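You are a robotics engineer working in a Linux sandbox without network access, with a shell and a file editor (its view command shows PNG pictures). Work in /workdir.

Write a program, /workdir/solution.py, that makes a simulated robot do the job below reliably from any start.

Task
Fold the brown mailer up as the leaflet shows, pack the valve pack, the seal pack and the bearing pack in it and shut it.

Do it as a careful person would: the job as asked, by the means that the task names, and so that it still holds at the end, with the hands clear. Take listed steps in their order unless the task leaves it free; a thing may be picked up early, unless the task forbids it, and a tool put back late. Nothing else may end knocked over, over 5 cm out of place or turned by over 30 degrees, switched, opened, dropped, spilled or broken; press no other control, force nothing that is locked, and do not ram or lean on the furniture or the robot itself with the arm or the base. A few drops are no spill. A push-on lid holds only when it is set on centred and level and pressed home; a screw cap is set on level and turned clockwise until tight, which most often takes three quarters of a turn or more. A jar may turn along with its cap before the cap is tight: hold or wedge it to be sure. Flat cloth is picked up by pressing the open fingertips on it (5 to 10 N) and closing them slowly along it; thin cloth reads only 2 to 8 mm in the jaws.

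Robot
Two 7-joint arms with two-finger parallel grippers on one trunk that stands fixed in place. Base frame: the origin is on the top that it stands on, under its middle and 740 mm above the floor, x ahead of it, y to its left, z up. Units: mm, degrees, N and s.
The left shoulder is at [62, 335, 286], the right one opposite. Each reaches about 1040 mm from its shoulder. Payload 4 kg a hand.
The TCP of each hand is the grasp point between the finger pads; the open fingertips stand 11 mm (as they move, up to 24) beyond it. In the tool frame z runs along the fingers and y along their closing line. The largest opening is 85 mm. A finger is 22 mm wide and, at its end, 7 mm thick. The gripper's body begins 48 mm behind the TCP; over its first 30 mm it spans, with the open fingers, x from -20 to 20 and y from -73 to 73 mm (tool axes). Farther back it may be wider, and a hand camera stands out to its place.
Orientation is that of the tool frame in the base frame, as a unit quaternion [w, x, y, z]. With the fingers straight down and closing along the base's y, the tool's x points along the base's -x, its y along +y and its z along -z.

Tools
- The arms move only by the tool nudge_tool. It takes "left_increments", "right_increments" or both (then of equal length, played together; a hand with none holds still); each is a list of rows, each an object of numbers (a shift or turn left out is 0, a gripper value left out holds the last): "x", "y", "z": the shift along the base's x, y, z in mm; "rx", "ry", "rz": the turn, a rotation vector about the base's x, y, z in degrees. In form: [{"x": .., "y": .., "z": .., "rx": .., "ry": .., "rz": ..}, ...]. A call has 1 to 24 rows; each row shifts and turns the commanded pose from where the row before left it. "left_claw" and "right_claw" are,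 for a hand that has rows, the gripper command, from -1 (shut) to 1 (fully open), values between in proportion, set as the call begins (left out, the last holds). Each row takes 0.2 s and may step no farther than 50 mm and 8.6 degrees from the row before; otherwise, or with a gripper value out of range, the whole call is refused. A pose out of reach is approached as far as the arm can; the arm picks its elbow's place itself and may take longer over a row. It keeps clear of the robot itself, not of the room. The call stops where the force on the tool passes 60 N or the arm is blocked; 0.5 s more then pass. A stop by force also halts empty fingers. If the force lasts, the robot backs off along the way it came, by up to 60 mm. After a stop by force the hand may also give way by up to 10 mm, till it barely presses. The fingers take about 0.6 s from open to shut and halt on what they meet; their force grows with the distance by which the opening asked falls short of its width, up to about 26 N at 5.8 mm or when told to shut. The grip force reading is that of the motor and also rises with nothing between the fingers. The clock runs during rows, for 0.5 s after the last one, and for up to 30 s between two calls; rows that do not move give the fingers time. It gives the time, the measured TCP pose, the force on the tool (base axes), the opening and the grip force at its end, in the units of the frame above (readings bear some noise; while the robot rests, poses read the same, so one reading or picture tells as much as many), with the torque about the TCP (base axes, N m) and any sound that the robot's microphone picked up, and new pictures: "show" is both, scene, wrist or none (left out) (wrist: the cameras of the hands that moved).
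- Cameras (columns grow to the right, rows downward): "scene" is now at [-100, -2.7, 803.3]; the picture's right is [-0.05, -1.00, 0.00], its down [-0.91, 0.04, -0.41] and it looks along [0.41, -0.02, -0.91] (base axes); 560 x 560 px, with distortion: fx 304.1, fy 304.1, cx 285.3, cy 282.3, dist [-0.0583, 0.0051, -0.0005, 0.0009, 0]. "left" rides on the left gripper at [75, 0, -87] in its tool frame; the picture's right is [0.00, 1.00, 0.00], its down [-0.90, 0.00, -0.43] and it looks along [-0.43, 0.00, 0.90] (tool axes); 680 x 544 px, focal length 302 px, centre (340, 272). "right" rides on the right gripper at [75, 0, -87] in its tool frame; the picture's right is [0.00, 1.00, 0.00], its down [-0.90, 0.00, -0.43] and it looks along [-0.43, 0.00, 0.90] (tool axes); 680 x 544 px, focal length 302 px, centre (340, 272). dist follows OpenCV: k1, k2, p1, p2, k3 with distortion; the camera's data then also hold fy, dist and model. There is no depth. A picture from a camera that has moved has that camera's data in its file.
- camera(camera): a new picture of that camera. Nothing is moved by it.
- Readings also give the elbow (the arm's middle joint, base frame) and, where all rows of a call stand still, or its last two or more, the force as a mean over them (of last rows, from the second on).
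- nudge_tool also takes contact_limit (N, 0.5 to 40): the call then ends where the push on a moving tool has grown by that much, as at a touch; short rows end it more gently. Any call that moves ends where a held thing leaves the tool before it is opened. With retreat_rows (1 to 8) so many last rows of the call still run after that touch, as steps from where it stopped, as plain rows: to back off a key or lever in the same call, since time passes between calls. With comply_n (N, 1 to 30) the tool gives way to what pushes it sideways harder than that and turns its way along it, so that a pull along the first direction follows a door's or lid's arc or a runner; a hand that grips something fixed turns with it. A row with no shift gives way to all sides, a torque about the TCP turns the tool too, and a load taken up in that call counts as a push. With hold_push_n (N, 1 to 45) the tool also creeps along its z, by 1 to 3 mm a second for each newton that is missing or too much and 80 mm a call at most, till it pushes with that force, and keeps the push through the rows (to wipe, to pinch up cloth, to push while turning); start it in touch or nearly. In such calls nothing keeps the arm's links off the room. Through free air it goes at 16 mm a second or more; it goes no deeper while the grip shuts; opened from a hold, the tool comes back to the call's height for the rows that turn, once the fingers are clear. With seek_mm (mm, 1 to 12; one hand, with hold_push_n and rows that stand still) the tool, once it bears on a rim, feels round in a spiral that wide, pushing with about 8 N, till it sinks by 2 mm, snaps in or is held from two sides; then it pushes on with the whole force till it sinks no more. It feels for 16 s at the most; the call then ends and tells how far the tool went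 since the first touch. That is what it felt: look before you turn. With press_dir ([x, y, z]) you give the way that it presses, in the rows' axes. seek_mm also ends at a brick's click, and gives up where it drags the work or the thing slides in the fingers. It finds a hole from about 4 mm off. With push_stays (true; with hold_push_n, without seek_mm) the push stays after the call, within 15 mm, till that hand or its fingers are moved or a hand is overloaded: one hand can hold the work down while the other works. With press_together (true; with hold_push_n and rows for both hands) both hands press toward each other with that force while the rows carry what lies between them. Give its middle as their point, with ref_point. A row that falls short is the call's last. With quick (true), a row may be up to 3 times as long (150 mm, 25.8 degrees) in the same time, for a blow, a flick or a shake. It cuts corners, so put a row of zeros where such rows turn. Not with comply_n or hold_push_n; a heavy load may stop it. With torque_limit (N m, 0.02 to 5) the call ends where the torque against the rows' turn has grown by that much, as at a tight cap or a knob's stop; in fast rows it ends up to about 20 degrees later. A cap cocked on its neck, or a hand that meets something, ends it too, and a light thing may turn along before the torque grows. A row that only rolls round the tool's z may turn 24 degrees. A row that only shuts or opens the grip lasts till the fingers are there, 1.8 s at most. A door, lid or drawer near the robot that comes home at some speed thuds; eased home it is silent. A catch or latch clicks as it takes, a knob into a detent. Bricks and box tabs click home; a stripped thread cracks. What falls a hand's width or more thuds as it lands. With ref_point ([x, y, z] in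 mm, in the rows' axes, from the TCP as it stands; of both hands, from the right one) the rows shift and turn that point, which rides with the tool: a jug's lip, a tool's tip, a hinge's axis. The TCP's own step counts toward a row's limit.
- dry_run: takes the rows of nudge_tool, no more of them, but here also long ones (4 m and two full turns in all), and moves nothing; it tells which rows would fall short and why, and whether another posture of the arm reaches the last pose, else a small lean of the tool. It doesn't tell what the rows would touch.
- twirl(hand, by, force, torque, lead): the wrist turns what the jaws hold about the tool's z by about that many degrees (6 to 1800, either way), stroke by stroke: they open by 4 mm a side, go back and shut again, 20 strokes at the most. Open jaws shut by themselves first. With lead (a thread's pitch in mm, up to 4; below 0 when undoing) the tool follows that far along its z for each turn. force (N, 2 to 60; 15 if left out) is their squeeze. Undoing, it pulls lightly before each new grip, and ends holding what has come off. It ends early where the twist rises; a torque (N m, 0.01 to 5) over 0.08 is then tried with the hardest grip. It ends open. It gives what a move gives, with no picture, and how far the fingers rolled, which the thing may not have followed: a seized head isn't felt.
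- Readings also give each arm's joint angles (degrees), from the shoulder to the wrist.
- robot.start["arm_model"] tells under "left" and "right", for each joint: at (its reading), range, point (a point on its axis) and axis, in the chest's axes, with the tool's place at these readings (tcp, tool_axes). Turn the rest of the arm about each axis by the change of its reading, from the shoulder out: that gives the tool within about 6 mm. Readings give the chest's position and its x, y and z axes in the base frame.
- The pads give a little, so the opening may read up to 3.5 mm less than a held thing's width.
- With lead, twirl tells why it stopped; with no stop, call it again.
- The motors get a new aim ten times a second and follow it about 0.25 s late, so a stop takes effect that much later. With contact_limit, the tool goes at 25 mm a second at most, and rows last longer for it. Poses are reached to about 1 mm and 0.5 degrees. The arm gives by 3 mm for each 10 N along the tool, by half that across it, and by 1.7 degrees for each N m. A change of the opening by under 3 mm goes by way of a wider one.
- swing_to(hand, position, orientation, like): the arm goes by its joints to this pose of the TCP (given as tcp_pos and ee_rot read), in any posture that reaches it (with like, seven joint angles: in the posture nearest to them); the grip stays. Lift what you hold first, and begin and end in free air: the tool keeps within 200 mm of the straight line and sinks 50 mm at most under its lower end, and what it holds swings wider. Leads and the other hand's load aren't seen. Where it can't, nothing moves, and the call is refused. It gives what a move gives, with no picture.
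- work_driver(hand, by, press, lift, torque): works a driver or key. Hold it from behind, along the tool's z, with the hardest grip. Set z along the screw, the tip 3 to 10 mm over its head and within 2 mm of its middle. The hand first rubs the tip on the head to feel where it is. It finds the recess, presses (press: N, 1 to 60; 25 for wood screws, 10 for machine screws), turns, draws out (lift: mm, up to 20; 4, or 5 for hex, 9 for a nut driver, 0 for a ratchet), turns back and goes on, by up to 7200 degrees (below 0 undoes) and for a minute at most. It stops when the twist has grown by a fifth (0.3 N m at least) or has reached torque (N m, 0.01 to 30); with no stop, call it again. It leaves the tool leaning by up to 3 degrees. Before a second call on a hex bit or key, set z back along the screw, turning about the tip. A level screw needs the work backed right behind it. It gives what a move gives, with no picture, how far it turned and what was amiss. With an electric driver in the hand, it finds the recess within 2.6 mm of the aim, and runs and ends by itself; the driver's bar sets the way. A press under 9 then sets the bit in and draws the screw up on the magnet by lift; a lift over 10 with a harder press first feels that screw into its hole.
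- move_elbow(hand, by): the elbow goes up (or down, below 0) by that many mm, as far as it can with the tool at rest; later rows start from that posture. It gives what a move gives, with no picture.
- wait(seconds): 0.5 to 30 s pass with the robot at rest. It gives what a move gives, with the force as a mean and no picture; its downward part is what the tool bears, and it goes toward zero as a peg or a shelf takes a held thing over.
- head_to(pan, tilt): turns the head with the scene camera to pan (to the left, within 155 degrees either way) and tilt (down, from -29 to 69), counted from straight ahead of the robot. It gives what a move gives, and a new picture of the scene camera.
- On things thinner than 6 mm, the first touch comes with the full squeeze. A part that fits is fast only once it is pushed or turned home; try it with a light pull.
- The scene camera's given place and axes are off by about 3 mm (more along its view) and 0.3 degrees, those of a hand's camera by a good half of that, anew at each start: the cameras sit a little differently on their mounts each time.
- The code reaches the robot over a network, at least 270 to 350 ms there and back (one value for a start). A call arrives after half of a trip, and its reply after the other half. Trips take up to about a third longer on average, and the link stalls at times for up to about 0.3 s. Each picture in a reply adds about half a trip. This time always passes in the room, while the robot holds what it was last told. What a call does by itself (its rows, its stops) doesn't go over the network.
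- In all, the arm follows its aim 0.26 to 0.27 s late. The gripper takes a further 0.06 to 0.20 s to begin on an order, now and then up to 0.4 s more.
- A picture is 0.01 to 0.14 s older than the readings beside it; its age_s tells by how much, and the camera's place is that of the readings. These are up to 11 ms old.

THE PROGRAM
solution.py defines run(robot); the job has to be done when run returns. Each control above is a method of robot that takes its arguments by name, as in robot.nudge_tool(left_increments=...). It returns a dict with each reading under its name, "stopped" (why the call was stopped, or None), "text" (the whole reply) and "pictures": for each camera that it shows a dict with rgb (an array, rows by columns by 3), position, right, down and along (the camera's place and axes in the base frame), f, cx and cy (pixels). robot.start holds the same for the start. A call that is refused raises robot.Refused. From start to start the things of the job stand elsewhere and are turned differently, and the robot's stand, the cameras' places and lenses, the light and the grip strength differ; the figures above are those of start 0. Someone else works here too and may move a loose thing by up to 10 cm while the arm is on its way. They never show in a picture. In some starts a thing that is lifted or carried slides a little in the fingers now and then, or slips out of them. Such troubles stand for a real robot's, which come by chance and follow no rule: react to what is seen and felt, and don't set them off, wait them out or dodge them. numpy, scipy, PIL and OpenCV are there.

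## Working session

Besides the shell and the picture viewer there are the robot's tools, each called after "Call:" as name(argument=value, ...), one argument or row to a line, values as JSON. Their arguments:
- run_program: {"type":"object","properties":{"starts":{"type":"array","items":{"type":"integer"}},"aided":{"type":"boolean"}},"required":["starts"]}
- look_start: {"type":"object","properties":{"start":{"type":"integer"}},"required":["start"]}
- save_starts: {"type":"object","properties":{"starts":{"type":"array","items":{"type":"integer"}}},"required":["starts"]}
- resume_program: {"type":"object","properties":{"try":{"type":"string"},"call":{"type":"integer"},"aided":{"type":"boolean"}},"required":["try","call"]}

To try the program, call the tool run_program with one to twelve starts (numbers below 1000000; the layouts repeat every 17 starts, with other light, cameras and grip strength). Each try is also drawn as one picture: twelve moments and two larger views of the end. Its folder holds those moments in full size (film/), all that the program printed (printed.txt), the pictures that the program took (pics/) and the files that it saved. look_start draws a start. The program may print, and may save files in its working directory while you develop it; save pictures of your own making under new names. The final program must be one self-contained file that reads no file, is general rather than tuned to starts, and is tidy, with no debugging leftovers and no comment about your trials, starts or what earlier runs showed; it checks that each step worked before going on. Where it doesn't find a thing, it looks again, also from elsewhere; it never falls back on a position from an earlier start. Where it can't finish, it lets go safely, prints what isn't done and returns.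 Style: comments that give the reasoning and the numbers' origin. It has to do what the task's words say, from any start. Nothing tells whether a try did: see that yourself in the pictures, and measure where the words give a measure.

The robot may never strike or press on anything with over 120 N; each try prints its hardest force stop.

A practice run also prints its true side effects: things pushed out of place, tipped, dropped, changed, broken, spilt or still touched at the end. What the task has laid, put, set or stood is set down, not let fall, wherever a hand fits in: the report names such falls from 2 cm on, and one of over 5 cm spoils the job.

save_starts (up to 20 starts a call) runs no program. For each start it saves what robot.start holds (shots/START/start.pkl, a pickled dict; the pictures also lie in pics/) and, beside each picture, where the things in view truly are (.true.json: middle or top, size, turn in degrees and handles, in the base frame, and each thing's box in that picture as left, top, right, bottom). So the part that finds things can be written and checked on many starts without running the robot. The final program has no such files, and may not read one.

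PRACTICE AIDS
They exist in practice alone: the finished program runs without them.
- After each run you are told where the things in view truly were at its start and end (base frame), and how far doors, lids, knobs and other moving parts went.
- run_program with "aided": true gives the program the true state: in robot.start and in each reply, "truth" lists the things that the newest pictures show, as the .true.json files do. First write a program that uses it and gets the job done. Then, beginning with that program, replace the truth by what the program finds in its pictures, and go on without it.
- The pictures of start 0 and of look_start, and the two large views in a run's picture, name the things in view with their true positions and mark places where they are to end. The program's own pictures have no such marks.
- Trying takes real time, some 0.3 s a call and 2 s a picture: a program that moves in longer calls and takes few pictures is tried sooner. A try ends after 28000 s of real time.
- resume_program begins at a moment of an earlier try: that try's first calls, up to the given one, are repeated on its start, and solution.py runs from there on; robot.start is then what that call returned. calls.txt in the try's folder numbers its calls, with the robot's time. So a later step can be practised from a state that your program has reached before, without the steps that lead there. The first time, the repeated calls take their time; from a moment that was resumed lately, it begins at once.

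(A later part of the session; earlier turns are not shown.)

```bash
cd /workdir && cat dev/core.py dev/rig.py
```

```text
import collections
import contextlib
import functools
import itertools
import re

import cv2
import numpy as np
from scipy.linalg import block_diag
from scipy.spatial.distance import cdist
from scipy.spatial.transform import Rotation

HANDS = ("left", "right")
OTHER = {"left": "right", "right": "left"}
U, V, W = np.eye(3)


# ---------------------------------------------------------------- geometry

def sin(deg):
    return np.sin(np.radians(deg))


def cos(deg):
    return np.cos(np.radians(deg))


def unit(v):
    v = np.asarray(v, float)
    return v / np.linalg.norm(v)


def turn(axis, deg):
    """Rotation matrix about a unit axis (Rodrigues)."""
    x, y, z = axis
    k = np.array([[0, -z, y], [z, 0, -x], [-y, x, 0]], float)
    return np.eye(3) + sin(deg) * k + (1 - cos(deg)) * k @ k


def frame(z, x):
    """Tool axes with the fingers along z and the camera's side toward x."""
    z = unit(z)
    x = unit(np.asarray(x, float) - z * (z @ x))
    return np.column_stack([x, np.cross(z, x), z])


def heading(deg):
    return np.array([cos(deg), sin(deg), 0.0])


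def wrap(deg):
    return (deg + 180) % 360 - 180


def between(a, b, t):
    """The pose (place, axes) at share t of the way from pose a to pose b."""
    step = Rotation.from_matrix(b[1] @ a[1].T).as_rotvec()
    return a[0] + t * (b[0] - a[0]), Rotation.from_rotvec(t * step).as_matrix() @ a[1]


def shifted(pose, shift):
    return pose[0] + shift, pose[1]


def drawn(pose, mm):
    """The pose drawn back along the fingers."""
    return pose[0] - mm * pose[1][:, 2], pose[1]


def stack(poses):
    return np.array([p[0] for p in poses]), np.array([p[1] for p in poses])


def gap(a, b):
    """Shift (mm) and turn (degrees) from pose a to pose b."""
    c = (np.trace(b[1] @ a[1].T) - 1) / 2
    return np.linalg.norm(b[0] - a[0]), np.degrees(np.arccos(np.clip(c, -1, 1)))


def refine(poses, mm, deg):
    """The same path with no step over mm or deg."""
    out = [poses[0]]
    for a, b in zip(poses, poses[1:]):
        shift, angle = gap(a, b)
        n = int(max(1, np.ceil(shift / mm), np.ceil(angle / deg)))
        out += [between(a, b, k / n) for k in range(1, n)] + [b]
    return out


# -------------------------------------------------------------- the mailer
# Mailer frame: origin under the floor's middle, u along the floor, v toward
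# the lid, w up. Outlines are those of the flat blank in mm, measured in
# rectified hand-camera pictures. The card is 3 mm thick and bends about its
# middle layer.

CARD = 3.0
HINGE_W = CARD / 2
FLOOR_U, FLOOR_V = 108.0, 66.5
WALL_U, FRONT_V, BACK_V = 105.3, 129.5, 129.2
OUTER_U, TOP_U, INNER_U = 171.7, 178.0, 239.0
LID_U, LID_V, WING_U, TUCK_V = 97.0, 259.0, 150.7, 315.5


def mirrored(half):
    return half + [(-u, v) for u, v in half[::-1]]


def make_panels():
    """name: (parent, point on the crease, axis that folds it inward, outline).

    The floor's own angle tips the whole mailer about the back wall's crease."""
    panels = {
        "floor": (None, (0, FLOOR_V), -U, mirrored([(FLOOR_U, -FLOOR_V), (FLOOR_U, FLOOR_V)])),
        "front": ("floor", (0, -FLOOR_V), -U, mirrored(
            [(4, -120.3), (8.5, -124), (10, -FRONT_V), (WALL_U, -FRONT_V), (WALL_U, -FLOOR_V)])),
        "back": ("floor", (0, FLOOR_V), U, mirrored([(WALL_U, FLOOR_V), (WALL_U, BACK_V)])),
        "lid": ("back", (0, BACK_V), U, mirrored([(LID_U, BACK_V), (LID_U, LID_V)])),
        "tuck": ("lid", (0, LID_V), U, mirrored(
            [(92.5, LID_V), (92.5, 298), (90, 306.5), (84, 313), (76, TUCK_V)])),
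    }
    ear = [(WALL_U, 70.3), (163.5, 70.3), (167.3, 74), (167.3, 111.5), (143, 124.5), (WALL_U, 127.3)]
    tabs = [(INNER_U, 22.5), (242, 24.5), (242, 45.5), (INNER_U, 47.5)]
    inner = [(INNER_U, 60.7), (TOP_U, 63.2)]
    sides = {
        "front ear": ("front", WALL_U, [(u, -v) for u, v in ear]),
        "back ear": ("back", WALL_U, ear),
        "outer": ("floor", FLOOR_U, [(FLOOR_U, -67.5), (OUTER_U, -67.5), (OUTER_U, 67.5), (FLOOR_U, 67.5)]),
        "top": ("outer", OUTER_U, [(OUTER_U, -63.3), (TOP_U, -63.3), (TOP_U, 63.3), (OUTER_U, 63.3)]),
        "inner": ("top", TOP_U, [(u, -v) for u, v in (tabs + inner)[::-1]] + tabs + inner),
        "wing": ("lid", LID_U, [(LID_U, 131.5), (110, 135), (125, 146), (138, 162), (WING_U, 186),
                                (WING_U, 233.5), (LID_U, 251.5)]),
    }
    for s in (1, -1):
        for name, (parent, at, outline) in sides.items():
            parent = parent if parent in panels else (parent, s)
            panels[name, s] = (parent, (s * at, 0), -s * V, [(s * u, v) for u, v in outline])
    return panels


def fill(outline, pitch):
    """Points on a flat outline and inside it, about pitch apart, in the middle layer."""
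    ring = np.array(outline, np.float32)
    points = [a + (b - a) * t for a, b in zip(ring, np.roll(ring, -1, 0))
              for t in np.arange(0, 1, 1 / np.ceil(np.linalg.norm(b - a) / pitch))]
    low, high = ring.min(0), ring.max(0)
    points += [(u, v) for u in np.arange(low[0], high[0], pitch) for v in np.arange(low[1], high[1], pitch)
               if cv2.pointPolygonTest(ring, (float(u), float(v)), True) > pitch / 2]
    return np.column_stack([np.array(points), np.full(len(points), HINGE_W)])


def rim(outline, pitch):
    """Points along a flat outline, clear of its corners, and the way along it at each."""
    ring = np.column_stack([outline, np.full(len(outline), HINGE_W)])
    sides = [(a, b - a, int(np.linalg.norm(b - a) / pitch)) for a, b in zip(ring, np.roll(ring, -1, 0))]
    return np.array([(a + side * (k + 0.5) / n, unit(side)) for a, side, n in sides for k in range(n)]).swapaxes(0, 1)


PANELS = make_panels()
EARS = [(name, s) for s in (1, -1) for name in ("back ear", "front ear")]
PANEL_POINTS = {name: fill(panel[3], 10) for name, panel in PANELS.items()}
PANEL_RIMS = {name: rim(panel[3], 6) for name, panel in PANELS.items()}


def line_of(name):
    """A panel and those that it hangs on."""
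    return [name, *line_of(PANELS[name][0])] if name else []


class Mailer:
    """Where the mailer lies and how far each crease is folded (degrees)."""

    def __init__(self, x, y, yaw, folds=None):
        self.x, self.y, self.yaw = x, y, yaw
        self.origin = np.array([x, y, 0.0])
        self.axes = turn(W, yaw)
        self.folds = {name: 0.0 for name in PANELS} | (folds or {})
        self.placed = {}

    def folded(self, folds):
        return Mailer(self.x, self.y, self.yaw, self.folds | folds)

    def rolled(self):
        """How many of the inner walls have been rolled in."""
        return sum(int(self.folds["top", s] > 75) for s in (1, -1))

    def moved(self, x, y, yaw):
        box = Mailer(x, y, yaw)
        box.folds, box.placed = self.folds, self.placed
        return box

    def panel(self, name):
        """Turn and shift that take a point of the flat blank to the mailer frame."""
        if name not in self.placed:
            parent, at, axis, _ = PANELS[name]
            axes, shift = self.panel(parent) if parent else (np.eye(3), np.zeros(3))
            fold, at = turn(axis, self.folds[name]), np.array([*at, HINGE_W])
            self.placed[name] = axes @ fold, shift + axes @ (at - fold @ at)
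        return self.placed[name]

    def on(self, name, flat):
        axes, shift = self.panel(name)
        return np.asarray(flat, float) @ axes.T + shift

    def carry(self, name, pose):
        """Where a hand is that grips a panel, given its pose on the flat blank."""
        return self.on(name, pose[0]), self.panel(name)[0] @ pose[1]

    def to_base(self, points):
        return np.asarray(points, float) @ self.axes.T + self.origin

    def from_base(self, points):
        return (np.asarray(points, float) - self.origin) @ self.axes

    def place(self, pose):
        """A pose of the mailer frame in the base frame."""
        return self.to_base(pose[0]), self.axes @ pose[1]

    def local(self, pose):
        return self.from_base(pose[0]), self.axes.T @ pose[1]

    def points(self, without=()):
        return np.vstack([self.on(n, p) for n, p in PANEL_POINTS.items() if n not in without])

    def faces(self):
        """Both faces of every panel as outlines in the base frame."""
        return [self.to_base(self.on(name, [(*corner, w) for corner in panel[3]]))
                for name, panel in PANELS.items() for w in (0, CARD)]

    def rims(self):
        """Points on all panels' rims in the base frame, with the way along the rim, the panel's normal and its number."""
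        rows = []
        for k, (name, (points, along)) in enumerate(PANEL_RIMS.items()):
            axes = self.axes @ self.panel(name)[0]
            rows.append((self.to_base(self.on(name, points)), along @ axes.T, axes[:, 2] + 0 * along, np.full(len(along), k)))
        return map(np.concatenate, zip(*rows))

    def crease(self, name):
        """A crease's axis and a point on it, in the base frame."""
        _, at, axis, _ = PANELS[name]
        return self.axes @ self.panel(name)[0] @ axis, self.to_base(self.on(name, (*at, HINGE_W)))


# ---------------------------------------------------------------- the robot

PAD_X, PAD_T = 11.0, 7.0


def reach(opening):
    """How far the fingertips stand beyond the TCP: the pads ride on a 57.5 mm link."""
    return np.sqrt(57.5 ** 2 - (opening / 2 - 5.5) ** 2) - 33.3


END = reach(0) * W


@functools.lru_cache
def hand_boxes(opening):
    """The hand as boxes (middles, half sizes) in the tool frame, measured in pictures of it."""
    y, z, out = opening / 2, reach(opening), opening / 85
    boxes = [(-20, 20, -42, 42, -104, -48), (-38, 38, -38, 38, -160, -103), (-57, -30, -20, 20, -121, -83),
             (62, 101, -22, 22, -117, -80), (35, 85, -46, 46, -175, -135), (35, 70, -8, 8, -128, -100),
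             (-43, 43, -43, 43, -330, -160)]
    for x, y0, y1, z0, z1 in [(PAD_X, y, y + PAD_T, z - 37, z), (PAD_X, y, y + 13, z - 40, z - 6),
                              (14, y, y + 22, z - 44, z - 25), (15, y, y + 33, z - 58, z - 42),
                              (20, y * 0.6, 48 + 28 * out, z - 76, z - 58),
                              (20, 0, 64 + 10 * out, -78 - 15 * out, z - 76)]:
        boxes += [(-x, x, y0, y1, z0, z1), (-x, x, -y1, -y0, z0, z1)]
    boxes = np.array(boxes, float)
    return (boxes[:, ::2] + boxes[:, 1::2]) / 2, (boxes[:, 1::2] - boxes[:, ::2]) / 2


CORNERS = np.array(list(itertools.product((-1, 1), repeat=3)), float)


def hand_corners(pose, opening, spare=0.0):
    middles, halves = hand_boxes(opening)
    corners = (middles[:, None] + (halves[:, None] + spare) * CORNERS).reshape(-1, 3)
    return corners @ np.swapaxes(pose[1], -1, -2) + pose[0][..., None, :]


def near_hand(pose, points):
    local = (points - pose[0]) @ pose[1]
    return local[(np.abs(local - (20, 0, -150)) < (105, 100, 200)).all(1)]


def boxes_gap(points, middles, halves):
    """Least distance from the points to the boxes, up to 25."""
    beyond = np.abs(points[:, None] - middles) - halves
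    return (np.linalg.norm(np.maximum(beyond, 0), axis=2) + np.minimum(beyond.max(2), 0)).min(initial=25.0)


def hand_gap(pose, opening, points):
    return boxes_gap(near_hand(pose, points), *hand_boxes(opening))


def hand_and_jaws_gap(pose, opening, points):
    """The second is the gap to the room between the fingers, which they may close on."""
    near = near_hand(pose, points)
    return boxes_gap(near, *hand_boxes(opening)), boxes_gap(near, END - 36 * W, (PAD_X, opening / 2 + PAD_T, 36))


def hand_overlap(pose, opening, points, way):
    """How far the hand has to go along a way to be clear of the points that are in it or just ahead."""
    middles, halves = hand_boxes(opening)
    way = -way @ pose[1] + 1e-9
    offset = middles - near_hand(pose, points)[:, None]
    enter = ((offset - halves * np.sign(way)) / way).max(2)
    leave = ((offset + halves * np.sign(way)) / way).min(2)
    return leave[enter < np.minimum(leave, 20)].max(initial=0.0)


class Arm:
    """One arm as a shoulder, elbow and wrist with the elbow kept up; good to a few degrees.

    Its methods take one pose or arrays of them."""

    def __init__(self, start, hand):
        model = start["arm_model"][hand]
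        chest, origin = np.array(start["chest axes"]).T, np.array(start["chest position"])
        point = np.array([*model["point"], model["tcp"]]) @ chest.T + origin
        self.model = np.array(model["at"]), point, np.array([unit(chest @ axis) for axis in model["axis"]])
        self.shoulder = np.array([*point[0, :2], point[1, 2]])
        self.upper, self.fore, self.tool = np.linalg.norm(point[3::2] - point[1:6:2], axis=1)
        self.limits = np.array(model["range"], float)
        # The two arms are mirror images, so their roll joints count opposite ways.
        sense = np.sign(model["axis"][0][2])
        self.signs = np.array([sense, 1, -sense, 1, -sense, 1, -sense])

    def chain(self, readings):
        """The places of the joints and the TCP, and the joints' axes, for any posture: by the robot's own model."""
        at, points, axes = map(np.copy, self.model)
        for k, angle in enumerate(readings - at):
            spin = turn(axes[k], angle)
            points[k:], axes[k:] = (points[k:] - points[k]) @ spin.T + points[k], axes[k:] @ spin.T
        return points, axes

    def drift(self, readings, rows):
        """The readings before and after each row. The robot moves its joints as little as it can, wherever that takes the elbow."""
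        way = [np.array(readings, float)]
        for row in rows:
            for _ in range(2):
                points, axes = self.chain(way[-1])
                rates = np.hstack([np.radians(np.cross(axes, points[-1] - points[:-1])), axes])
                way.append(way[-1] + np.linalg.pinv(rates.T) @ list(row.values()) / 2)
        return np.array(way[::2])

    def joints(self, pose):
        """Joint angles for a TCP pose; out of reach, those of the straight arm."""
        place, axes = pose
        way = place - self.tool * axes[..., 2] - self.shoulder
        far = np.linalg.norm(way, axis=-1)
        bend = np.arccos(np.clip((far ** 2 - self.upper ** 2 - self.fore ** 2) / (2 * self.upper * self.fore), -1, 1))
        swing = np.arctan2(way[..., 1], way[..., 0])
        lean = np.arccos(way[..., 2] / far) - np.arctan2(self.fore * np.sin(bend), self.upper + self.fore * np.cos(bend))
        x, y, z = np.moveaxis(axes, -2, 0)
        s, c, sf, cf = (f(a)[..., None] for a in (swing, lean + bend) for f in (np.sin, np.cos))
        under, across, along = cf * (c * x + s * y) - sf * z, c * y - s * x, sf * (c * x + s * y) + cf * z
        return self.signs * np.degrees(np.stack(
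            [swing, lean, 0 * lean, bend, np.arctan2(across[..., 2], under[..., 2]),
             np.arccos(np.clip(along[..., 2], -1, 1)), np.arctan2(-along[..., 1], along[..., 0])], -1))

    def pose(self, joints):
        q = joints * self.signs
        upper = Rotation.from_euler("ZY", q[..., :2], degrees=True).as_matrix()
< truncated lines 365-508 >
...     if why:
                return why
            del rows[:24]
        return ""

    def move(self, hand, poses, grip=None, **options):
        return self.play({hand: poses}, None if grip is None else {hand: grip}, **options)

    def stroke(self, hand, poses, grip=None, **options):
        """A move that nothing should stop."""
        if why := self.move(hand, poses, grip, **options):
            raise Slip(why)

    def settle(self, hand):
        """In free air the reading is the truth: the next rows then make up for what the arm is off by."""
        self.aim[hand] = self.pose(hand)

    def press(self, hand, newtons, way, shift=0):
        """Press this way, and keep pressing while the other hand works."""
        self.move(hand, [shifted(self.aim[hand], shift)], rest=4, hold_push_n=newtons, push_stays=True, press_dir=way.tolist())
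        self.pressing.add(hand)

    def brace(self, hand, newtons, way, against=0):
        """An arm that presses also pushes sideways, by up to 17 N. Shift it, at 1.5 N a mm, till it only leans against this push."""
        for _ in range(2):
            wrong = (self.force(hand) + newtons * way - against) * (1, 1, 0)
            if np.linalg.norm(wrong) > 4.5:
                self.press(hand, newtons, way, wrong / 1.5)

    def lift_off(self, hand, mm=13):
        """A pressing hand is aimed 12 mm or more into the table and would drag the card along: it lifts straight up first."""
        for _ in range(3):
            self.aim[hand] = self.commanded(hand)
            self.move(hand, [shifted(self.pose(hand), mm * W)])
            if np.linalg.norm(self.force(hand)) < 3:
                break
        self.settle(hand)

    def raise_elbow(self, hand, within=60):
        """The elbow wanders as the hand moves; the plans assume it at its highest."""
        arm = self.arms[hand]
        for least in (within, 90):
            off = arm.elbow(arm.joints(self.pose(hand))) - self.reply[hand + "_elbow"]
            if np.linalg.norm(off) > least:
                with contextlib.suppress(self.robot.Refused):
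                    self.reply = self.robot.move_elbow(hand=hand, by=float(max(off[2], 0) + 25))

    def take_posture(self, hand, within):
        """Swing to the posture that the plans assume, unless all joints are within so many degrees of it."""
        place, axes = self.pose(hand)
        joints = self.arms[hand].joints((place, axes))
        if abs(wrap(joints - self.angles(hand))).max() > within:
            x, y, z, w = Rotation.from_matrix(axes).as_quat().tolist()
            with contextlib.suppress(self.robot.Refused):
                self.reply = self.robot.swing_to(hand=hand, position=place.tolist(), orientation=[w, x, y, z], like=joints.tolist())
                self.settle(hand)

    # -- planning

    def survey(self, hand, path, opening):
        """Room (mm) to the joint limits and the fixed things at each pose of a stacked path, and the arm's balls."""
        arm = self.arms[hand]
        q = arm.joints(path)
        room, balls = arm.slack(q), arm.balls(path, q, opening)
        for obstacle in self.obstacles:
            room = np.minimum(room, (obstacle(balls[..., 6:, :3]) - balls[..., 6:, 3]).min(-1))
        # The hand and its camera against both arms' feet and shoulders.
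        for foot in self.arms.values():
            off = balls[..., 20:, :3] - foot.shoulder
            off[..., 2] = np.maximum(off[..., 2], 0)
            room = np.minimum(room, (np.linalg.norm(off, axis=-1) - balls[..., 20:, 3] - 55).min(-1))
        return room, balls

    def margins(self, hand, path, opening, other, cloud):
        """At each pose of a stacked path: room for the arm, its gap to the other arm, two to the cloud, one to the table."""
        room, balls = self.survey(hand, path, opening)
        gaps = np.array([hand_and_jaws_gap(pose, opening, cloud) for pose in zip(*path)])
        if hand in self.laden:
            # A pack lies within 48 mm of the fingertips.
            gaps[:, 1] = cdist(path[0] + path[1] @ END, cloud).min(1) - 48
        return np.column_stack([room, ball_gap(balls, other), gaps, hand_corners(path, opening)[..., 2].min(1)])

    def free_path(self, hand, start, goal, other, cloud, opening):
        """A way that clears the card, the room and the other arm; None if none is found."""
        arm, ends = self.arms[hand], stack([start, goal])
        at_ends = np.vstack([self.margins(hand, stack([end]), opening, other, cloud) for end in (start, goal)]) - 2.5
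        if at_ends[1, 1] < -2.5:
            return None

        def free(path, tight=True):
            """How many poses in a row are clear. The two ends are given, so less is asked near them."""
            away = cdist(path[0], ends[0])[..., None]
            more = np.maximum(0.15 * (away - 45), 0.4 * (away - 10) * (0, 0, 1, 1, 0) * (not tight))
            least = np.minimum((at_ends + np.maximum(more, 0)).min(1), (10, 15, 15, 15, 35))
            return np.argmin([*(self.margins(hand, path, opening, other, cloud) >= least).all(1), False])

        @functools.cache
        def way_out(end, height):
            pose = (start, goal)[end]
            for mm in (0, 60, 140):
                out = drawn(pose, mm)
                path = refine([pose, out, shifted(out, max(0, height - out[0][2]) * W)], 15, 8)
                if free(stack(path)) == len(path):
                    return path

        def advance(a, b, tight=True):
            """The clear part of the straight way between two sets of joint angles, and whether that is all of it."""
            line = np.linspace(a, b, 2 + int(np.abs((b - a) * JOINT_MM).sum() / 25))
            count = 0
            for k in range(0, len(line), 8):
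                count += free(arm.pose(line[k:k + 8]), tight)
                if count < min(k + 8, len(line)):
                    break
            return line[:max(count, 1)], count == len(line)

        # As a person would: out, up, across and down. The arm cuts corners by some 10 mm, so tight ways come last.
        for tight, height in itertools.product((False, True), (0, 120, 160, 200, 290, 360)):
            if (up := way_out(0, height)) and (down := way_out(1, height)):
                line, whole = advance(arm.joints(up[-1]), arm.joints(down[-1]), tight)
                if whole:
                    return thin(up + list(zip(*arm.pose(line))) + down[::-1])
        line = detour(arm, *arm.joints(ends), advance)
        return None if line is None else thin([start, *zip(*arm.pose(line)), goal])

    def can_carry(self, hand, start, goal, other, cloud):
        """Whether there is a way for a hand with a pack in it while the other hand is at that pose."""
        self.laden.add(hand)
        path = self.free_path(hand, start, goal, self.survey(OTHER[hand], stack([other]), 85)[1], cloud, 60)
        self.laden.remove(hand)
        return path is not None

    def route(self, goals, cloud, grip):
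        """Moves that bring one hand or both through free air to their goals; None if there are none."""
        wide = {h: max(self.opening[h], grip.get(h, 0), round(self.width(h)) * (h in self.laden)) for h in HANDS}
        balls = lambda h, path: self.survey(h, stack(path), wide[h])[1]
        for legs in self.orders(goals):
            at, paths = {h: self.pose(h) for h in HANDS}, []
            at.update({h: shifted(at[h], 13 * W) for h, _ in legs if h in self.pressing})
            for h, goal in legs:
                path = self.free_path(h, at[h], goal, balls(OTHER[h], [at[OTHER[h]]]), cloud, wide[h])
                if path is None:
                    break
                at[h] = goal
                paths.append((h, path))
            else:
                break
        else:
            return None
        moves = []
        while paths:
            (a, one), *paths = paths
            moves.append({a: one[1:]})
            if paths and paths[0][0] != a:
                b, two = paths[0]
                first, second = balls(a, one), balls(b, two)
                # Start the second arm as early as it stays clear of the first.
                for wait in range(0, len(one), 2):
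                    if all(ball_gap(first[min(k, len(one) - 1)], second[min(k - wait, len(two) - 1)]) > 15
                           for k in range(wait + 1, len(one) + 1)):
                        moves[-1][b] = (two[:1] * wait + two)[1:]
                        del paths[0]
                        break
        return moves

    def leeway(self, elbows):
        """How far an elbow may stray from these places: its housing is 65 mm round, and 35 mm are to spare."""
        return np.clip(np.min([obstacle(elbows) for obstacle in self.obstacles], 0) - 100, 35, 80)

    def leg(self, hand, path):
        """How many of these poses the arm can take before its elbow strays too far or its wrist is nearly straight."""
        arm, poses = self.arms[hand], [self.aim[hand], *path[:24]]
        planned, readings = arm.elbow(arm.joints(stack(poses))), arm.drift(self.angles(hand), increments(poses))
        stray = np.linalg.norm([arm.chain(angles)[0][3] for angles in readings] - planned, axis=1)
        fine = (stray < np.maximum(self.leeway(planned), stray[0] + 20)) & (abs(readings[:, 5]) > 8)
        return 24 if fine[1:].all() else max(1, np.argmin(fine[1:]))

    def follow(self, moves, grip):
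        """False if the robot itself ended the way early, as it does when an elbow has strayed toward the other arm."""
        for paths in moves:
            for h in paths:
                if h in self.pressing:
                    self.lift_off(h)
                self.raise_elbow(h, 100)
            ahead = paths
            while ahead:
                count = min(self.leg(h, path) for h, path in ahead.items())
                stopped = self.play({h: path[:count] for h, path in ahead.items()}, {h: mm for h, mm in grip.items() if h in ahead})
                for h in ahead:
                    self.raise_elbow(h, 0.6 * self.leeway(self.joint_places(h)[3:4])[0])
                    if self.pose(h)[0][2] > 250 and not self.laden:
                        self.take_posture(h, 90)
                if re.search("force|blocked|left the tool", stopped):
                    raise Slip(stopped)
                if stopped:
                    return False
                ahead = {h: path[count:] for h, path in ahead.items() if path[count:]}
            for h in paths:
                self.settle(h)
        return True

    def right_wrist(self, hand, cloud):
        """A wrist that has passed through straight is bent the other way and soon meets its stops.

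        The hand goes up to where it can swing back, and straight up at first, as that turns the wrist least."""
        place, axes = self.pose(hand)
        for high in ((place * (1, 1, 0) + 290 * W, axes), self.parked(hand)):
            if high and self.angles(hand)[5] < 0:
                self.follow(self.route({hand: high}, cloud, {}) or [], {})

    def go(self, goals, cloud, grip=None):
        """Route and follow. False if there is no way."""
        for _ in range(3):
            for hand in set(goals) - self.gripping:
                self.right_wrist(hand, cloud)
            moves = self.route(goals, cloud, grip or {})
            if moves is None:
                return False
            if self.follow(moves, grip or {}):
                return True
            for hand in set(HANDS) - self.pressing - (self.gripping - self.laden):
                self.raise_elbow(hand, 25)
        return False

    def orders(self, goals):
        """Orders in which the hands can go: directly, or with one of them drawn back first."""
        yield from itertools.permutations(goals.items())
        for h in HANDS:
            if (h not in self.pressing | self.gripping or h in goals) and (aside := self.parked(h)):
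                rest = [(o, pose) for o, pose in goals.items() if o != h]
                yield [(h, aside), *rest, *([(h, goals[h])] if h in goals else [])]

    def overhead(self, hand, bearing, far=400, height=290):
        """Pointing down, the camera outermost; the bearing counts from its own shoulder, away from the other arm.

        Any nearer, the upper arm would stand upright, and there the arm may change its posture."""
        shoulder = self.arms[hand].shoulder
        out = heading(bearing * np.sign(shoulder[1]))
        return shoulder * (1, 1, 0) + far * out + height * W, frame(-W, out)

    def parked(self, hand, busy=None):
        return next(self.asides(hand, busy), None)

    def asides(self, hand, busy):
        """Poses high up and out of the way of the room and of the balls that the other arm will fill."""
        arm = self.arms[hand]
        for bearing in (-13, 20, 50, -40, 80, 120):
            joints = arm.joints(self.overhead(hand, bearing))
            joints[6] = np.clip(arm.joints(self.aim[hand])[6], -100, 100)
            room, balls = self.survey(hand, arm.pose(joints[None]), 85)
            if room[0] > 10 and (busy is None or ball_gap(balls, busy)[0] > 20):
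                yield arm.pose(joints)


def detour(arm, start, goal, advance):
    """Joint angles round what is in the way: random trees grow from both ends till they meet, then corners are cut."""
    dice = np.random.default_rng(0)
    trees = [[[start]], [[goal]]]

    def grow(tree, aim):
        way = min(tree, key=lambda way: np.abs((way[-1] - aim) * JOINT_MM).sum())
        line, whole = advance(way[-1], aim)
        if len(line) > 1:
            tree.append(way + [line[-1]])
        return way + [line[-1]], whole

    for k in range(300):
        own, far = trees[k % 2], trees[1 - k % 2]
        place, axes = arm.pose(own[dice.integers(len(own))][-1])
        swivel = Rotation.from_rotvec(dice.normal(0, dice.uniform(0, 0.4), 3)).as_matrix()
        place = place + dice.normal(0, 110, 3) + max(300 - place[2], 0) * W * dice.uniform(0, 1.2)
        count = len(own)
        out, _ = grow(own, arm.joints((place, swivel @ axes)))
        if len(own) == count:
            continue
        back, whole = grow(far, out[-1])
        if whole:
            corners = (out + back[::-1])[::1 if k % 2 == 0 else -1]
            lines = []
            while len(corners) > 1:
                n = next((n for n in range(len(corners) - 1, 1, -1) if advance(corners[0], corners[n])[1]), 1)
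                lines.append(np.linspace(corners[0], corners[n], 30))
                corners = corners[n:]
            return np.vstack(lines)


def thin(path):
    """Drop poses from a fine path so that the rest are about one full row apart."""
    out, last = [path[0]], 0
    for k in range(1, len(path) - 1):
        shift, angle = gap(out[-1], path[k + 1])
        extra = sum(gap(a, b)[0] for a, b in zip(path[last:k + 1], path[last + 1:])) - shift
        if shift > 45 or angle > 8 or extra > 3:
            out.append(path[k])
            last = k
    return out + [path[-1]]
```

```bash
cd /workdir && sed -n 355,420p dev/core.py; echo ------------; sed -n 1,112p dev/rig.py
```

```text
        x, y, z = np.moveaxis(axes, -2, 0)
        s, c, sf, cf = (f(a)[..., None] for a in (swing, lean + bend) for f in (np.sin, np.cos))
        under, across, along = cf * (c * x + s * y) - sf * z, c * y - s * x, sf * (c * x + s * y) + cf * z
        return self.signs * np.degrees(np.stack(
            [swing, lean, 0 * lean, bend, np.arctan2(across[..., 2], under[..., 2]),
             np.arccos(np.clip(along[..., 2], -1, 1)), np.arctan2(-along[..., 1], along[..., 0])], -1))

    def pose(self, joints):
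        q = joints * self.signs
        upper = Rotation.from_euler("ZY", q[..., :2], degrees=True).as_matrix()
        fore = Rotation.from_euler("ZY", q[..., :2] + q[..., 2:4] * (0, 1), degrees=True).as_matrix()
        axes = fore @ Rotation.from_euler("ZYZ", q[..., 4:] + (0, 0, 180), degrees=True).as_matrix()
        return self.shoulder + self.upper * upper[..., 2] + self.fore * fore[..., 2] + self.tool * axes[..., 2], axes

    def slack(self, q):
        """Way left to the nearest joint limit or to a straight elbow or wrist, roughly in mm at the hand."""
        limits = np.minimum(q - self.limits[:, 0], self.limits[:, 1] - q) * (3, 3, 3, 5, 3, 3, 1.5)
        slack = np.minimum(limits.min(-1), np.minimum(1.5 * (q[..., 3] - 30), 5 * (q[..., 5] - 13)))
        # Along a path, a roll joint that jumps by half a turn has run through its end stop.
        if q.ndim > 1:
            slack[..., 1:][np.abs(np.diff(q, axis=-2)).max(-1) > 150] = -100
        return slack

    def elbow(self, q):
        swing, lean = q[..., 0] * self.signs[0], q[..., 1]
        return self.shoulder + self.upper * np.stack([sin(lean) * cos(swing), sin(lean) * sin(swing), cos(lean)], -1)

    def balls(self, pose, q, opening):
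        """The whole arm as balls (x, y, z, radius), from its foot to the fingers."""
        place, axes = pose
        chain = [self.shoulder * (1, 1, 0.1) + 0 * place, self.shoulder + 0 * place, self.elbow(q),
                 place - self.tool * axes[..., 2], place - 150 * axes[..., 2]]
        links = [a + (b - a) * k / n for a, b, n in zip(chain, chain[1:], (5, 8, 7, 5)) for k in range(n)]
        y, z = opening / 2, reach(opening)
        hand = np.array([(0, 0, -150, 42), (0, 0, -120, 42), (0, 0, -75, 32), (-44, 0, -102, 26),
                         (82, 0, -98, 28), (60, 24, -155, 30), (60, -24, -155, 30)]
                        + [(0, s * a, b, r) for s in (1, -1) for a, b, r in
                           [(48 + y / 4, -68, 24), (y + 16, z - 52, 21), (y + 6, z - 26, 14), (y + 4, z - 8, 13)]])
        middles = np.concatenate([np.stack(links, -2), hand[:, :3] @ np.swapaxes(axes, -1, -2) + place[..., None, :]], -2)
        # The links are 46 mm round; the shoulder's and elbow's housings stand out farther.
        radii = np.array([65 if k in (5, 13) else 46 for k in range(len(links))] + list(hand[:, 3]))
        return np.concatenate([middles, radii[:, None] + 0 * middles[..., :1]], -1)


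def ball_gap(arms, other):
    """Gap from each of a stack of ball sets to all the other balls."""
    other = other.reshape(-1, 4)
    apart = (cdist(arms[..., :3].reshape(-1, 3), other[:, :3]) - other[:, 3]).min(1)
    return (apart.reshape(arms.shape[:-1]) - arms[..., 3]).min(-1)


def post_gap(points):
    """Distance to the head's post: a foot 50 mm round the origin and a rod that leans back."""
    x, y, z = np.moveaxis(points, -1, 0)
    foot = np.sqrt((x - 10) ** 2 + y ** 2 + np.maximum(z - 90, 0) ** 2) - 50
    return np.minimum(foot, np.hypot(x + (z - 100) / 5, y) - 30)
------------


# Roughly how many mm the hand's farthest part moves for a degree of each joint.
JOINT_MM = np.array([8, 9, 0, 8, 5, 5, 2])


class Trouble(Exception):
    """A step did not work and cannot be put right."""


class Slip(Trouble):
    """A move went wrong; after a new look it may be tried again."""


def increments(poses):
    rows = []
    for a, b in zip(poses, poses[1:]):
        values = np.concatenate([b[0] - a[0], Rotation.from_matrix(b[1] @ a[1].T).as_rotvec(degrees=True)])
        rows.append(dict(zip(("x", "y", "z", "rx", "ry", "rz"), values.round(5).tolist())))
    return rows


class Rig:
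    """Both arms: keeps their commanded poses, plays paths and plans free moves."""

    def __init__(self, robot):
        self.robot, self.reply = robot, robot.start
        self.arms = {h: Arm(robot.start, h) for h in HANDS}
        self.aim = {h: self.commanded(h) for h in HANDS}
        self.opening = {h: 85.0 for h in HANDS}
        self.obstacles = [post_gap]
        self.pressing, self.gripping, self.laden = set(), set(), set()
        self.clicks = 0

    # -- readings

    def pose(self, hand):
        w, x, y, z = self.reply[hand + "_ee_rot"]
        return np.array(self.reply[hand + "_tcp_pos"], float), Rotation.from_quat([x, y, z, w]).as_matrix()

    def point(self, hand, part):
        place, axes = self.pose(hand)
        return place + axes @ np.asarray(part, float)

    def force(self, hand):
        return np.array(self.reply[hand + "_contact_force"], float)

    def commanded(self, hand):
        """Where the hand is aimed: a load pushes it back by 0.3 mm a newton along the tool and half that across it."""
        place, axes = self.pose(hand)
        force = self.force(hand) @ axes
        return place - axes @ (force * (0.15, 0.15, 0.3)) * (np.linalg.norm(force) > 3), axes

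    def width(self, hand):
        return self.reply[hand + "_gripper_width"]

    def angles(self, hand):
        return np.array(self.reply[hand + "_joint angles"], float)

    def joint_places(self, hand):
        return self.arms[hand].chain(self.angles(hand))[0][:7]

    def picture(self, camera):
        return self.robot.camera(camera=camera)["pictures"][camera]

    def turn_head(self, pan, tilt):
        self.reply = self.robot.head_to(pan=float(pan), tilt=float(tilt))
        return self.reply["pictures"]["scene"]

    def wait(self, seconds):
        self.reply = self.robot.wait(seconds=seconds)

    # -- plain moves

    def play(self, paths, grip=None, step=45.0, swivel=8.0, rest=0, **options):
        """Run the hands through their poses side by side. Tells what stopped them, if anything did."""
        hands = list(paths)
        rows, at = [], {h: self.aim[h] for h in hands}
        for k in range(max(map(len, paths.values()))):
            goal = {h: paths[h][min(k, len(paths[h]) - 1)] for h in hands}
            n = int(max(1, *np.ceil([np.divide(gap(at[h], goal[h]), (step, swivel)).max() - 1e-6 for h in hands])))
            rows += [{h: between(at[h], goal[h], t / n) for h in hands} for t in range(1, n + 1)]
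            at = goal
        rows += rows[-1:] * rest
        self.opening.update(grip or {})
        self.pressing -= set(hands)
        claws = {h + "_claw": float(np.clip(mm / 42.5 - 1, -1, 1)) for h, mm in (grip or {}).items()}
        while rows:
            steps = {h: increments([self.aim[h]] + [row[h] for row in rows[:24]]) for h in hands}
            self.reply = self.robot.nudge_tool(**{h + "_increments": steps[h] for h in hands}, **claws, **options)
            self.clicks += self.reply["text"].count("click")
            why = self.reply["stopped"] or "out of reach" * ("out of reach" in self.reply["text"])
            self.aim.update({h: self.commanded(h) if why or "hold_push_n" in options else rows[:24][-1][h] for h in hands})
            # Card that slips from between open fingers also counts as a held thing that is lost.
            if "left the tool" in why and not self.gripping & set(hands):
                done = int(re.search(r"row (\d+)", why)[1])
                return self.play({h: [row[h] for row in rows[done:] or rows[-1:]] for h in hands}, **options)
            if why:
                return why
            del rows[:24]
        return ""

    def move(self, hand, poses, grip=None, **options):
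        return self.play({hand: poses}, None if grip is None else {hand: grip}, **options)

    def stroke(self, hand, poses, grip=None, **options):
        """A move that nothing should stop."""
        if why := self.move(hand, poses, grip, **options):
            raise Slip(why)

    def settle(self, hand):
        """In free air the reading is the truth: the next rows then make up for what the arm is off by."""
```

```bash
cd /workdir && sed -n 1,320p dev/job.py
```

```text
# ----------------------------------------------------------------- the job

def split(items, *lengths):
    cuts = np.cumsum(lengths).tolist()
    return [items[a:b] for a, b in zip((0, *cuts), (*cuts, None))]


def bent_apart(one, other, panels):
    """How far these panels' corners lie from where they are in the other state, in the mailer frame."""
    return max((np.linalg.norm(one.on(name, PANEL_POINTS[name]) - other.on(name, PANEL_POINTS[name]), axis=1).max()
                for name in panels), default=0)


# The front wall can be gripped from 40 degrees on; the back wall counts as raised from 55.
RAISED = {"front": 40, "back": 55}


class Job:
    def __init__(self, robot):
        self.rig = Rig(robot)
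        self.scene = Scene(self.rig)
        self.chooser = self.work = self.hold = self.taken = self.before = self.stuck = None

    # -- what all steps share

    def holds_so(self, hand, hold):
        """Whether the hand is holding just so already. An overload ends its press."""
        return (hand in self.rig.pressing and self.rig.force(hand)[2] > hold.newtons / 2
                and max(gap(self.hold.poses[-1], hold.poses[-1])) < 0.5)

    def approach(self, step):
        """Bring one hand to the start of the best plan that it can get to, and the other over the place to hold."""
        rig, box = self.rig, self.scene.box
        for way in self.chooser.pairings(step, box, self.holds_so)[:8]:
            helper = OTHER[way.hand]
            goals = {way.hand: box.place(way.plan.poses[0])}
            if not self.holds_so(helper, way.hold):
                goals[helper] = box.place(way.hold.poses[0])
            self.let_go(goals)
            if rig.go(goals, self.scene.cloud(), {way.hand: way.plan.opening, helper: way.hold.opening}):
                return way
        self.stuck = step
        raise Slip("the arms find no way to work together")

    def hold_down(self, hand, hold):
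        rig, box = self.rig, self.scene.box
        for pose, jaws in zip(hold.poses[1:], hold.jaws[1:]):
            rig.stroke(hand, [box.place(pose)], jaws, step=15)
        if hold.opening and not hold.jaws[-1]:
            self.check_card(hand)
        way = -W if hold.push is None else box.axes @ hold.push
        rig.press(hand, hold.newtons, way)
        if hold.newtons > 30:
            rig.brace(hand, hold.newtons, way)
        self.hold = hold
        if self.holds_so(hand, hold):
            self.scene.expect(hold.folds)

    def begin(self, make, *part):
        """Get ready for a step; gives the working hand, its plan and its path.

        The step is planned anew if a look from close by shows the mailer to lie otherwise."""
        scene = self.scene
        for _ in range(3):
            planned = scene.box
            step = make(planned, *part)
            way = self.approach(step)
            off = apart(planned, scene.look())
            if off > 40:
                raise Slip("the mailer lies elsewhere")
            if off < 12 and bent_apart(planned, scene.box, step.folds) < 6:
                break
        if OTHER[way.hand] not in self.rig.pressing:
            self.hold_down(OTHER[way.hand], way.hold)
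            scene.look()
        self.check_hold(way.hand)
        self.before = scene.box
        scene.expect(step.folds)
        return way.hand, way.plan, [scene.box.place(pose) for pose in way.plan.poses]

    def check_hold(self, hand):
        if not self.holds_so(OTHER[hand], self.hold):
            raise Slip("the other hand has lost its hold")

    def check_card(self, hand):
        """Card reads about 3 mm in the jaws."""
        self.rig.gripping.add(hand)
        if not 1 < self.rig.width(hand) < 6:
            raise Slip("the fingers missed the card")

    def take(self, hand, pose):
        self.rig.stroke(hand, [pose], step=25)
        self.rig.move(hand, [pose], 0)
        self.check_card(hand)

    def let_go(self, hands=HANDS):
        rig = self.rig
        for hand in rig.gripping & set(hands):
            rig.gripping.discard(hand)
            at = rig.pose(hand)
            rig.move(hand, [at] * 2 + [drawn(at, 45)], GRIP_JAWS + 8)

    def attempt(self, action, *part):
        """Do an action, as far as it goes, and look what came of it."""
        try:
            self.put_back()
            action(*part)
        except Slip:
            self.let_go()
        self.scene.look()
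        if self.scene.in_doubt:
            self.stand_back()
            self.scene.look()
        return self.scene.box

    def stand_back(self):
        self.let_go()
        with contextlib.suppress(Slip):
            self.scene.park()

    def put_back(self):
        """Once the long walls stand, a mailer that has left the work place is drawn back to it by its front wall.

        If the arms found no way to do a step, the work place shifts to where that step is easier."""
        rig, scene, planned = self.rig, self.scene, self.scene.box
        stuck, self.stuck = self.stuck, None
        if not self.work or lid_down(planned) > 20:
            return
        easier = stuck and self.chooser.easier_place(stuck, planned, self.work)
        self.work = easier or self.work
        if not easier and apart(planned, self.work) < 35:
            return
        ways = [Pairing(0, hand, plan) for plan in grips([planned], "front") for hand in HANDS]
        if tow := self.chooser.tow(planned, self.work, ways, AT_A_PINCH):
            hand, (approach, grip) = tow.grip.hand, tow.grip.plan.poses
            self.let_go()
            if (rig.go({hand: planned.place(approach), OTHER[hand]: tow.aside}, scene.cloud(), {hand: GRIP_JAWS})
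                    and apart(planned, scene.look()) < 6):
                self.take(hand, scene.box.place(grip))
                self.drag(tow)
                self.let_go()
                scene.look()

    def insist(self, panel, aim, least, action, *part):
        """Repeat an action till the panel rests at the aim; in the end the least will do."""
        for _ in range(4):
            if self.attempt(action, *part).folds[panel] >= aim:
                return
        if self.scene.box.folds[panel] < least:
            raise Trouble("a panel does not stay folded")

    # -- front and back walls

    def raise_long_walls(self):
        scene = self.scene
        scene.survey()
        self.chooser = Chooser(self.rig, scene.room)
        work, tip = self.chooser.places(scene.box)
        for _ in range(14):
            if not any(scene.box.folds.values()):
                self.clear_way(work, tip)
            box = scene.box
            tipped = box.folds["back"] > RAISED["back"]
            if tipped and apart(box, work) < 20:
                self.work = work
                return self.insist("front", 72, 62, self.overfold)
            if box.folds["front"] > RAISED["front"]:
                self.attempt(self.haul, None if tipped else tip, work)
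            elif tipped or box.folds["front"] or self.chooser.direct_way(box, tip):
                self.attempt(self.prise, "front")
            else:
                self.attempt(self.swing, tip)
        raise Trouble("the long walls do not come up")

    def swing(self, goal):
        found = self.chooser.swing(self.scene.box, goal)
        if not found:
            raise Trouble("there is no room to work on the mailer")
        pivot, angle, _ = found
        hand, _, path = self.begin(swinging, pivot, angle)
        self.scene.box = swung(self.scene.box, pivot, angle)
        self.rig.stroke(hand, path[1:], step=15)

    def prise(self, panel):
        """The finger comes down lightly on the table, and is pushed on against the edge till it has its bite."""
        rig = self.rig
        hand, plan, (_, low, *path) = self.begin(prising_up, panel)
        push, deeper = self.scene.box.axes @ plan.push, 0
        rig.brace(OTHER[hand], self.hold.newtons, -W, 0.45 * BITE_N * push)
        rig.stroke(hand, [low], rest=1)
        bearing, height = rig.force(hand)[2], min(rig.point(hand, END + corner)[2] for corner in FINGERTIP)
        lift = (bearing - 2.5) / 3 if bearing > 1.5 else -np.clip(height + 0.5, 0.5, 2.5)
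        *arc, off = [shifted(pose, lift * W) for pose in path]
        for _ in range(4):
            rig.stroke(hand, [shifted(arc[0], deeper * push)], step=6, rest=2)
            # Friction on the table is no part of the bite.
            missing = BITE_N + rig.force(hand) @ push + 0.5 * max(rig.force(hand)[2], 0)
            if abs(missing) < 3.5 or self.before.folds[panel] >= 6:
                break
            deeper += np.clip(missing / 1.5, -3, 5)
        else:
            if missing > BITE_N / 2:
                rig.move(hand, [shifted(low, 15 * W)])
                raise Slip("no edge was felt")
        rig.stroke(hand, [shifted(pose, deeper * max(cos(angle), 0) * push) for pose, angle in zip(arc, PRISED)])
        rig.stroke(hand, [off])

    def haul(self, tip, work):
        """With the front wall in hand: to the tipping place, the floor tipped, on to the work place; as far as one grip serves."""
        rig, scene, chooser = self.rig, self.scene, self.chooser
        planned = scene.box
        for tow in chooser.hauls(planned, tip, work):
            hand, poses = tow.grip.hand, tow.grip.plan.poses
            if rig.go({hand: planned.place(poses[0]), OTHER[hand]: tow.aside}, scene.cloud(), {hand: CARRY_JAWS}):
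                break
        else:
            raise Trouble("no arm can move the mailer")
        if apart(planned, scene.look()) > 12:
            return
        scene.expect({"front": CARRIED})
        self.take(hand, scene.box.place(poses[1]))
        # The wall's edge sticks on a pad as the jaws draw it upright, so the grip ends up to 6 mm short.
        short = np.clip(rig.pose(hand)[0][2] - poses[1][0][2], 0, 8) * W @ poses[1][1]
        poses = [shifted(pose, pose[1] @ short) for pose in poses]
        tow = tow._replace(grip=tow.grip._replace(plan=tow.grip.plan._replace(poses=poses)))
        try:
            self.drag(tow)
            if tow.grip.hold:
                self.tip_floor(tow.grip)
                tow = chooser.tow(scene.box, work, [tow.grip], AT_A_PINCH)
                if tow and rig.go({OTHER[hand]: tow.aside}, scene.cloud()):
                    self.drag(tow)
        finally:
            scene.expect({"front": 58})
        _, bending, easing, _ = split(self.in_hand(hand, poses), 2, 4, 3)
        rig.stroke(hand, bending, rest=8)
        rig.stroke(hand, easing)
        self.let_go()

    def in_hand(self, hand, poses):
        """The path of a grip on the front wall, shifted to where the hand has it now."""
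        path = [self.scene.box.place(pose) for pose in poses]
        return [shifted(pose, (self.rig.aim[hand][0] - path[1][0]) * (1, 1, 0)) for pose in path]

    def drag(self, tow):
        """The wall is lifted by 1 mm on the way, which eases the friction."""
        path = [state.place(tow.grip.plan.poses[1]) for state in tow.way]
        self.scene.box = self.scene.box.moved(tow.way[-1].x, tow.way[-1].y, tow.way[-1].yaw)
        self.rig.stroke(tow.grip.hand, [shifted(pose, W) for pose in path[1:]] + path[-1:], step=25)

    def tip_floor(self, grip):
        """The other hand holds the back wall flat till the floor stands upright.

        From there the floor itself pins the crease to the table, as a strut
        with 14 N, and can go on to 141 degrees."""
        rig, scene, hand, helper = self.rig, self.scene, grip.hand, OTHER[grip.hand]
        if not rig.go({helper: scene.look().place(grip.hold.poses[0])}, scene.cloud(), {helper: 0}):
            raise Slip("the other hand cannot get to the lid")
        box = scene.look()
        self.hold_down(helper, grip.hold)
        _, up, over, back = split(self.in_hand(hand, grip.plan.poses), 2 + len(LEFT_OFF), len(TIP_UP), len(TIP_OVER))
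        scene.expect(self.chooser.tipping.folds)
        rig.stroke(hand, up + [shifted(up[-1], -3.5 * W)], rest=2)
        sink = 3.5 + np.clip((14 - rig.force(hand)[2]) / 3.3, -2, 3)
        rig.stroke(hand, [shifted(up[-1], -sink * W)])
        upright = tipping_states(box)[len(TIP_UP) - 1]
        if not any(rig.go({helper: aside}, upright.to_base(upright.points())) for aside in self.chooser.waits(box, grip)):
            rig.stroke(hand, up[::-1] + back[-1:])
            raise Slip("the other hand cannot leave the lid")
        rig.stroke(hand, [shifted(pose, -sink * share * W) for pose, share in zip(over, (1, 0.8, 0.5, 0, 0, 0))])
        rig.wait(CREEP)
        rig.stroke(hand, back)
        scene.expect({"front": CARRIED}, LOCKED * 2)
        scene.look()

    def overfold(self):
        hand, _, path = self.begin(overfolding)
        self.rig.stroke(hand, path[1:-4], rest=12)
        self.rig.stroke(hand, path[-4:])

    # -- ears and side walls

    def fold_ears(self):
        for ear in EARS:
            self.insist(ear, 70, 58, self.fold_ear, ear)

    def fold_ear(self, ear):
        # It may have been bent back against something as its wall rose.
        self.scene.doubts[ear] = MOVED
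        hand, _, path = self.begin(ear_folding, ear)
        self.scene.doubts[PANELS[ear][0]] = MOVED / 3
        self.rig.stroke(hand, path[1:-3], rest=3)
        self.rig.stroke(hand, path[-3:])

    def raise_outer_walls(self):
        for s in (1, -1):
            self.raise_outer_wall(s)

    def raise_outer_wall(self, s):
        """The outer wall is lifted by the inner one, which can be gripped once it stands at 40 degrees to the table."""
        for _ in range(6):
            if sum(self.scene.box.folds[name, s] for name in ("outer", "top", "inner")) < 40:
                self.attempt(self.prise, ("inner", s))
            elif self.attempt(self.bend, outer_lifting, s).folds["outer", s] >= 38:
                return
        if self.scene.box.folds["outer", s] < 28:
            raise Trouble("an outer wall does not stay up")

    def bend(self, make, *part):
        """Grip an end panel, take it round, wait a moment and ease it back."""
        hand, _, path = self.begin(make, *part)
        self.take(hand, path[1])
        self.check_hold(hand)
        self.rig.stroke(hand, path[2:-3], rest=3)
        self.rig.stroke(hand, path[-3:])
        self.let_go([hand])

    def roll_inner_walls(self):
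```

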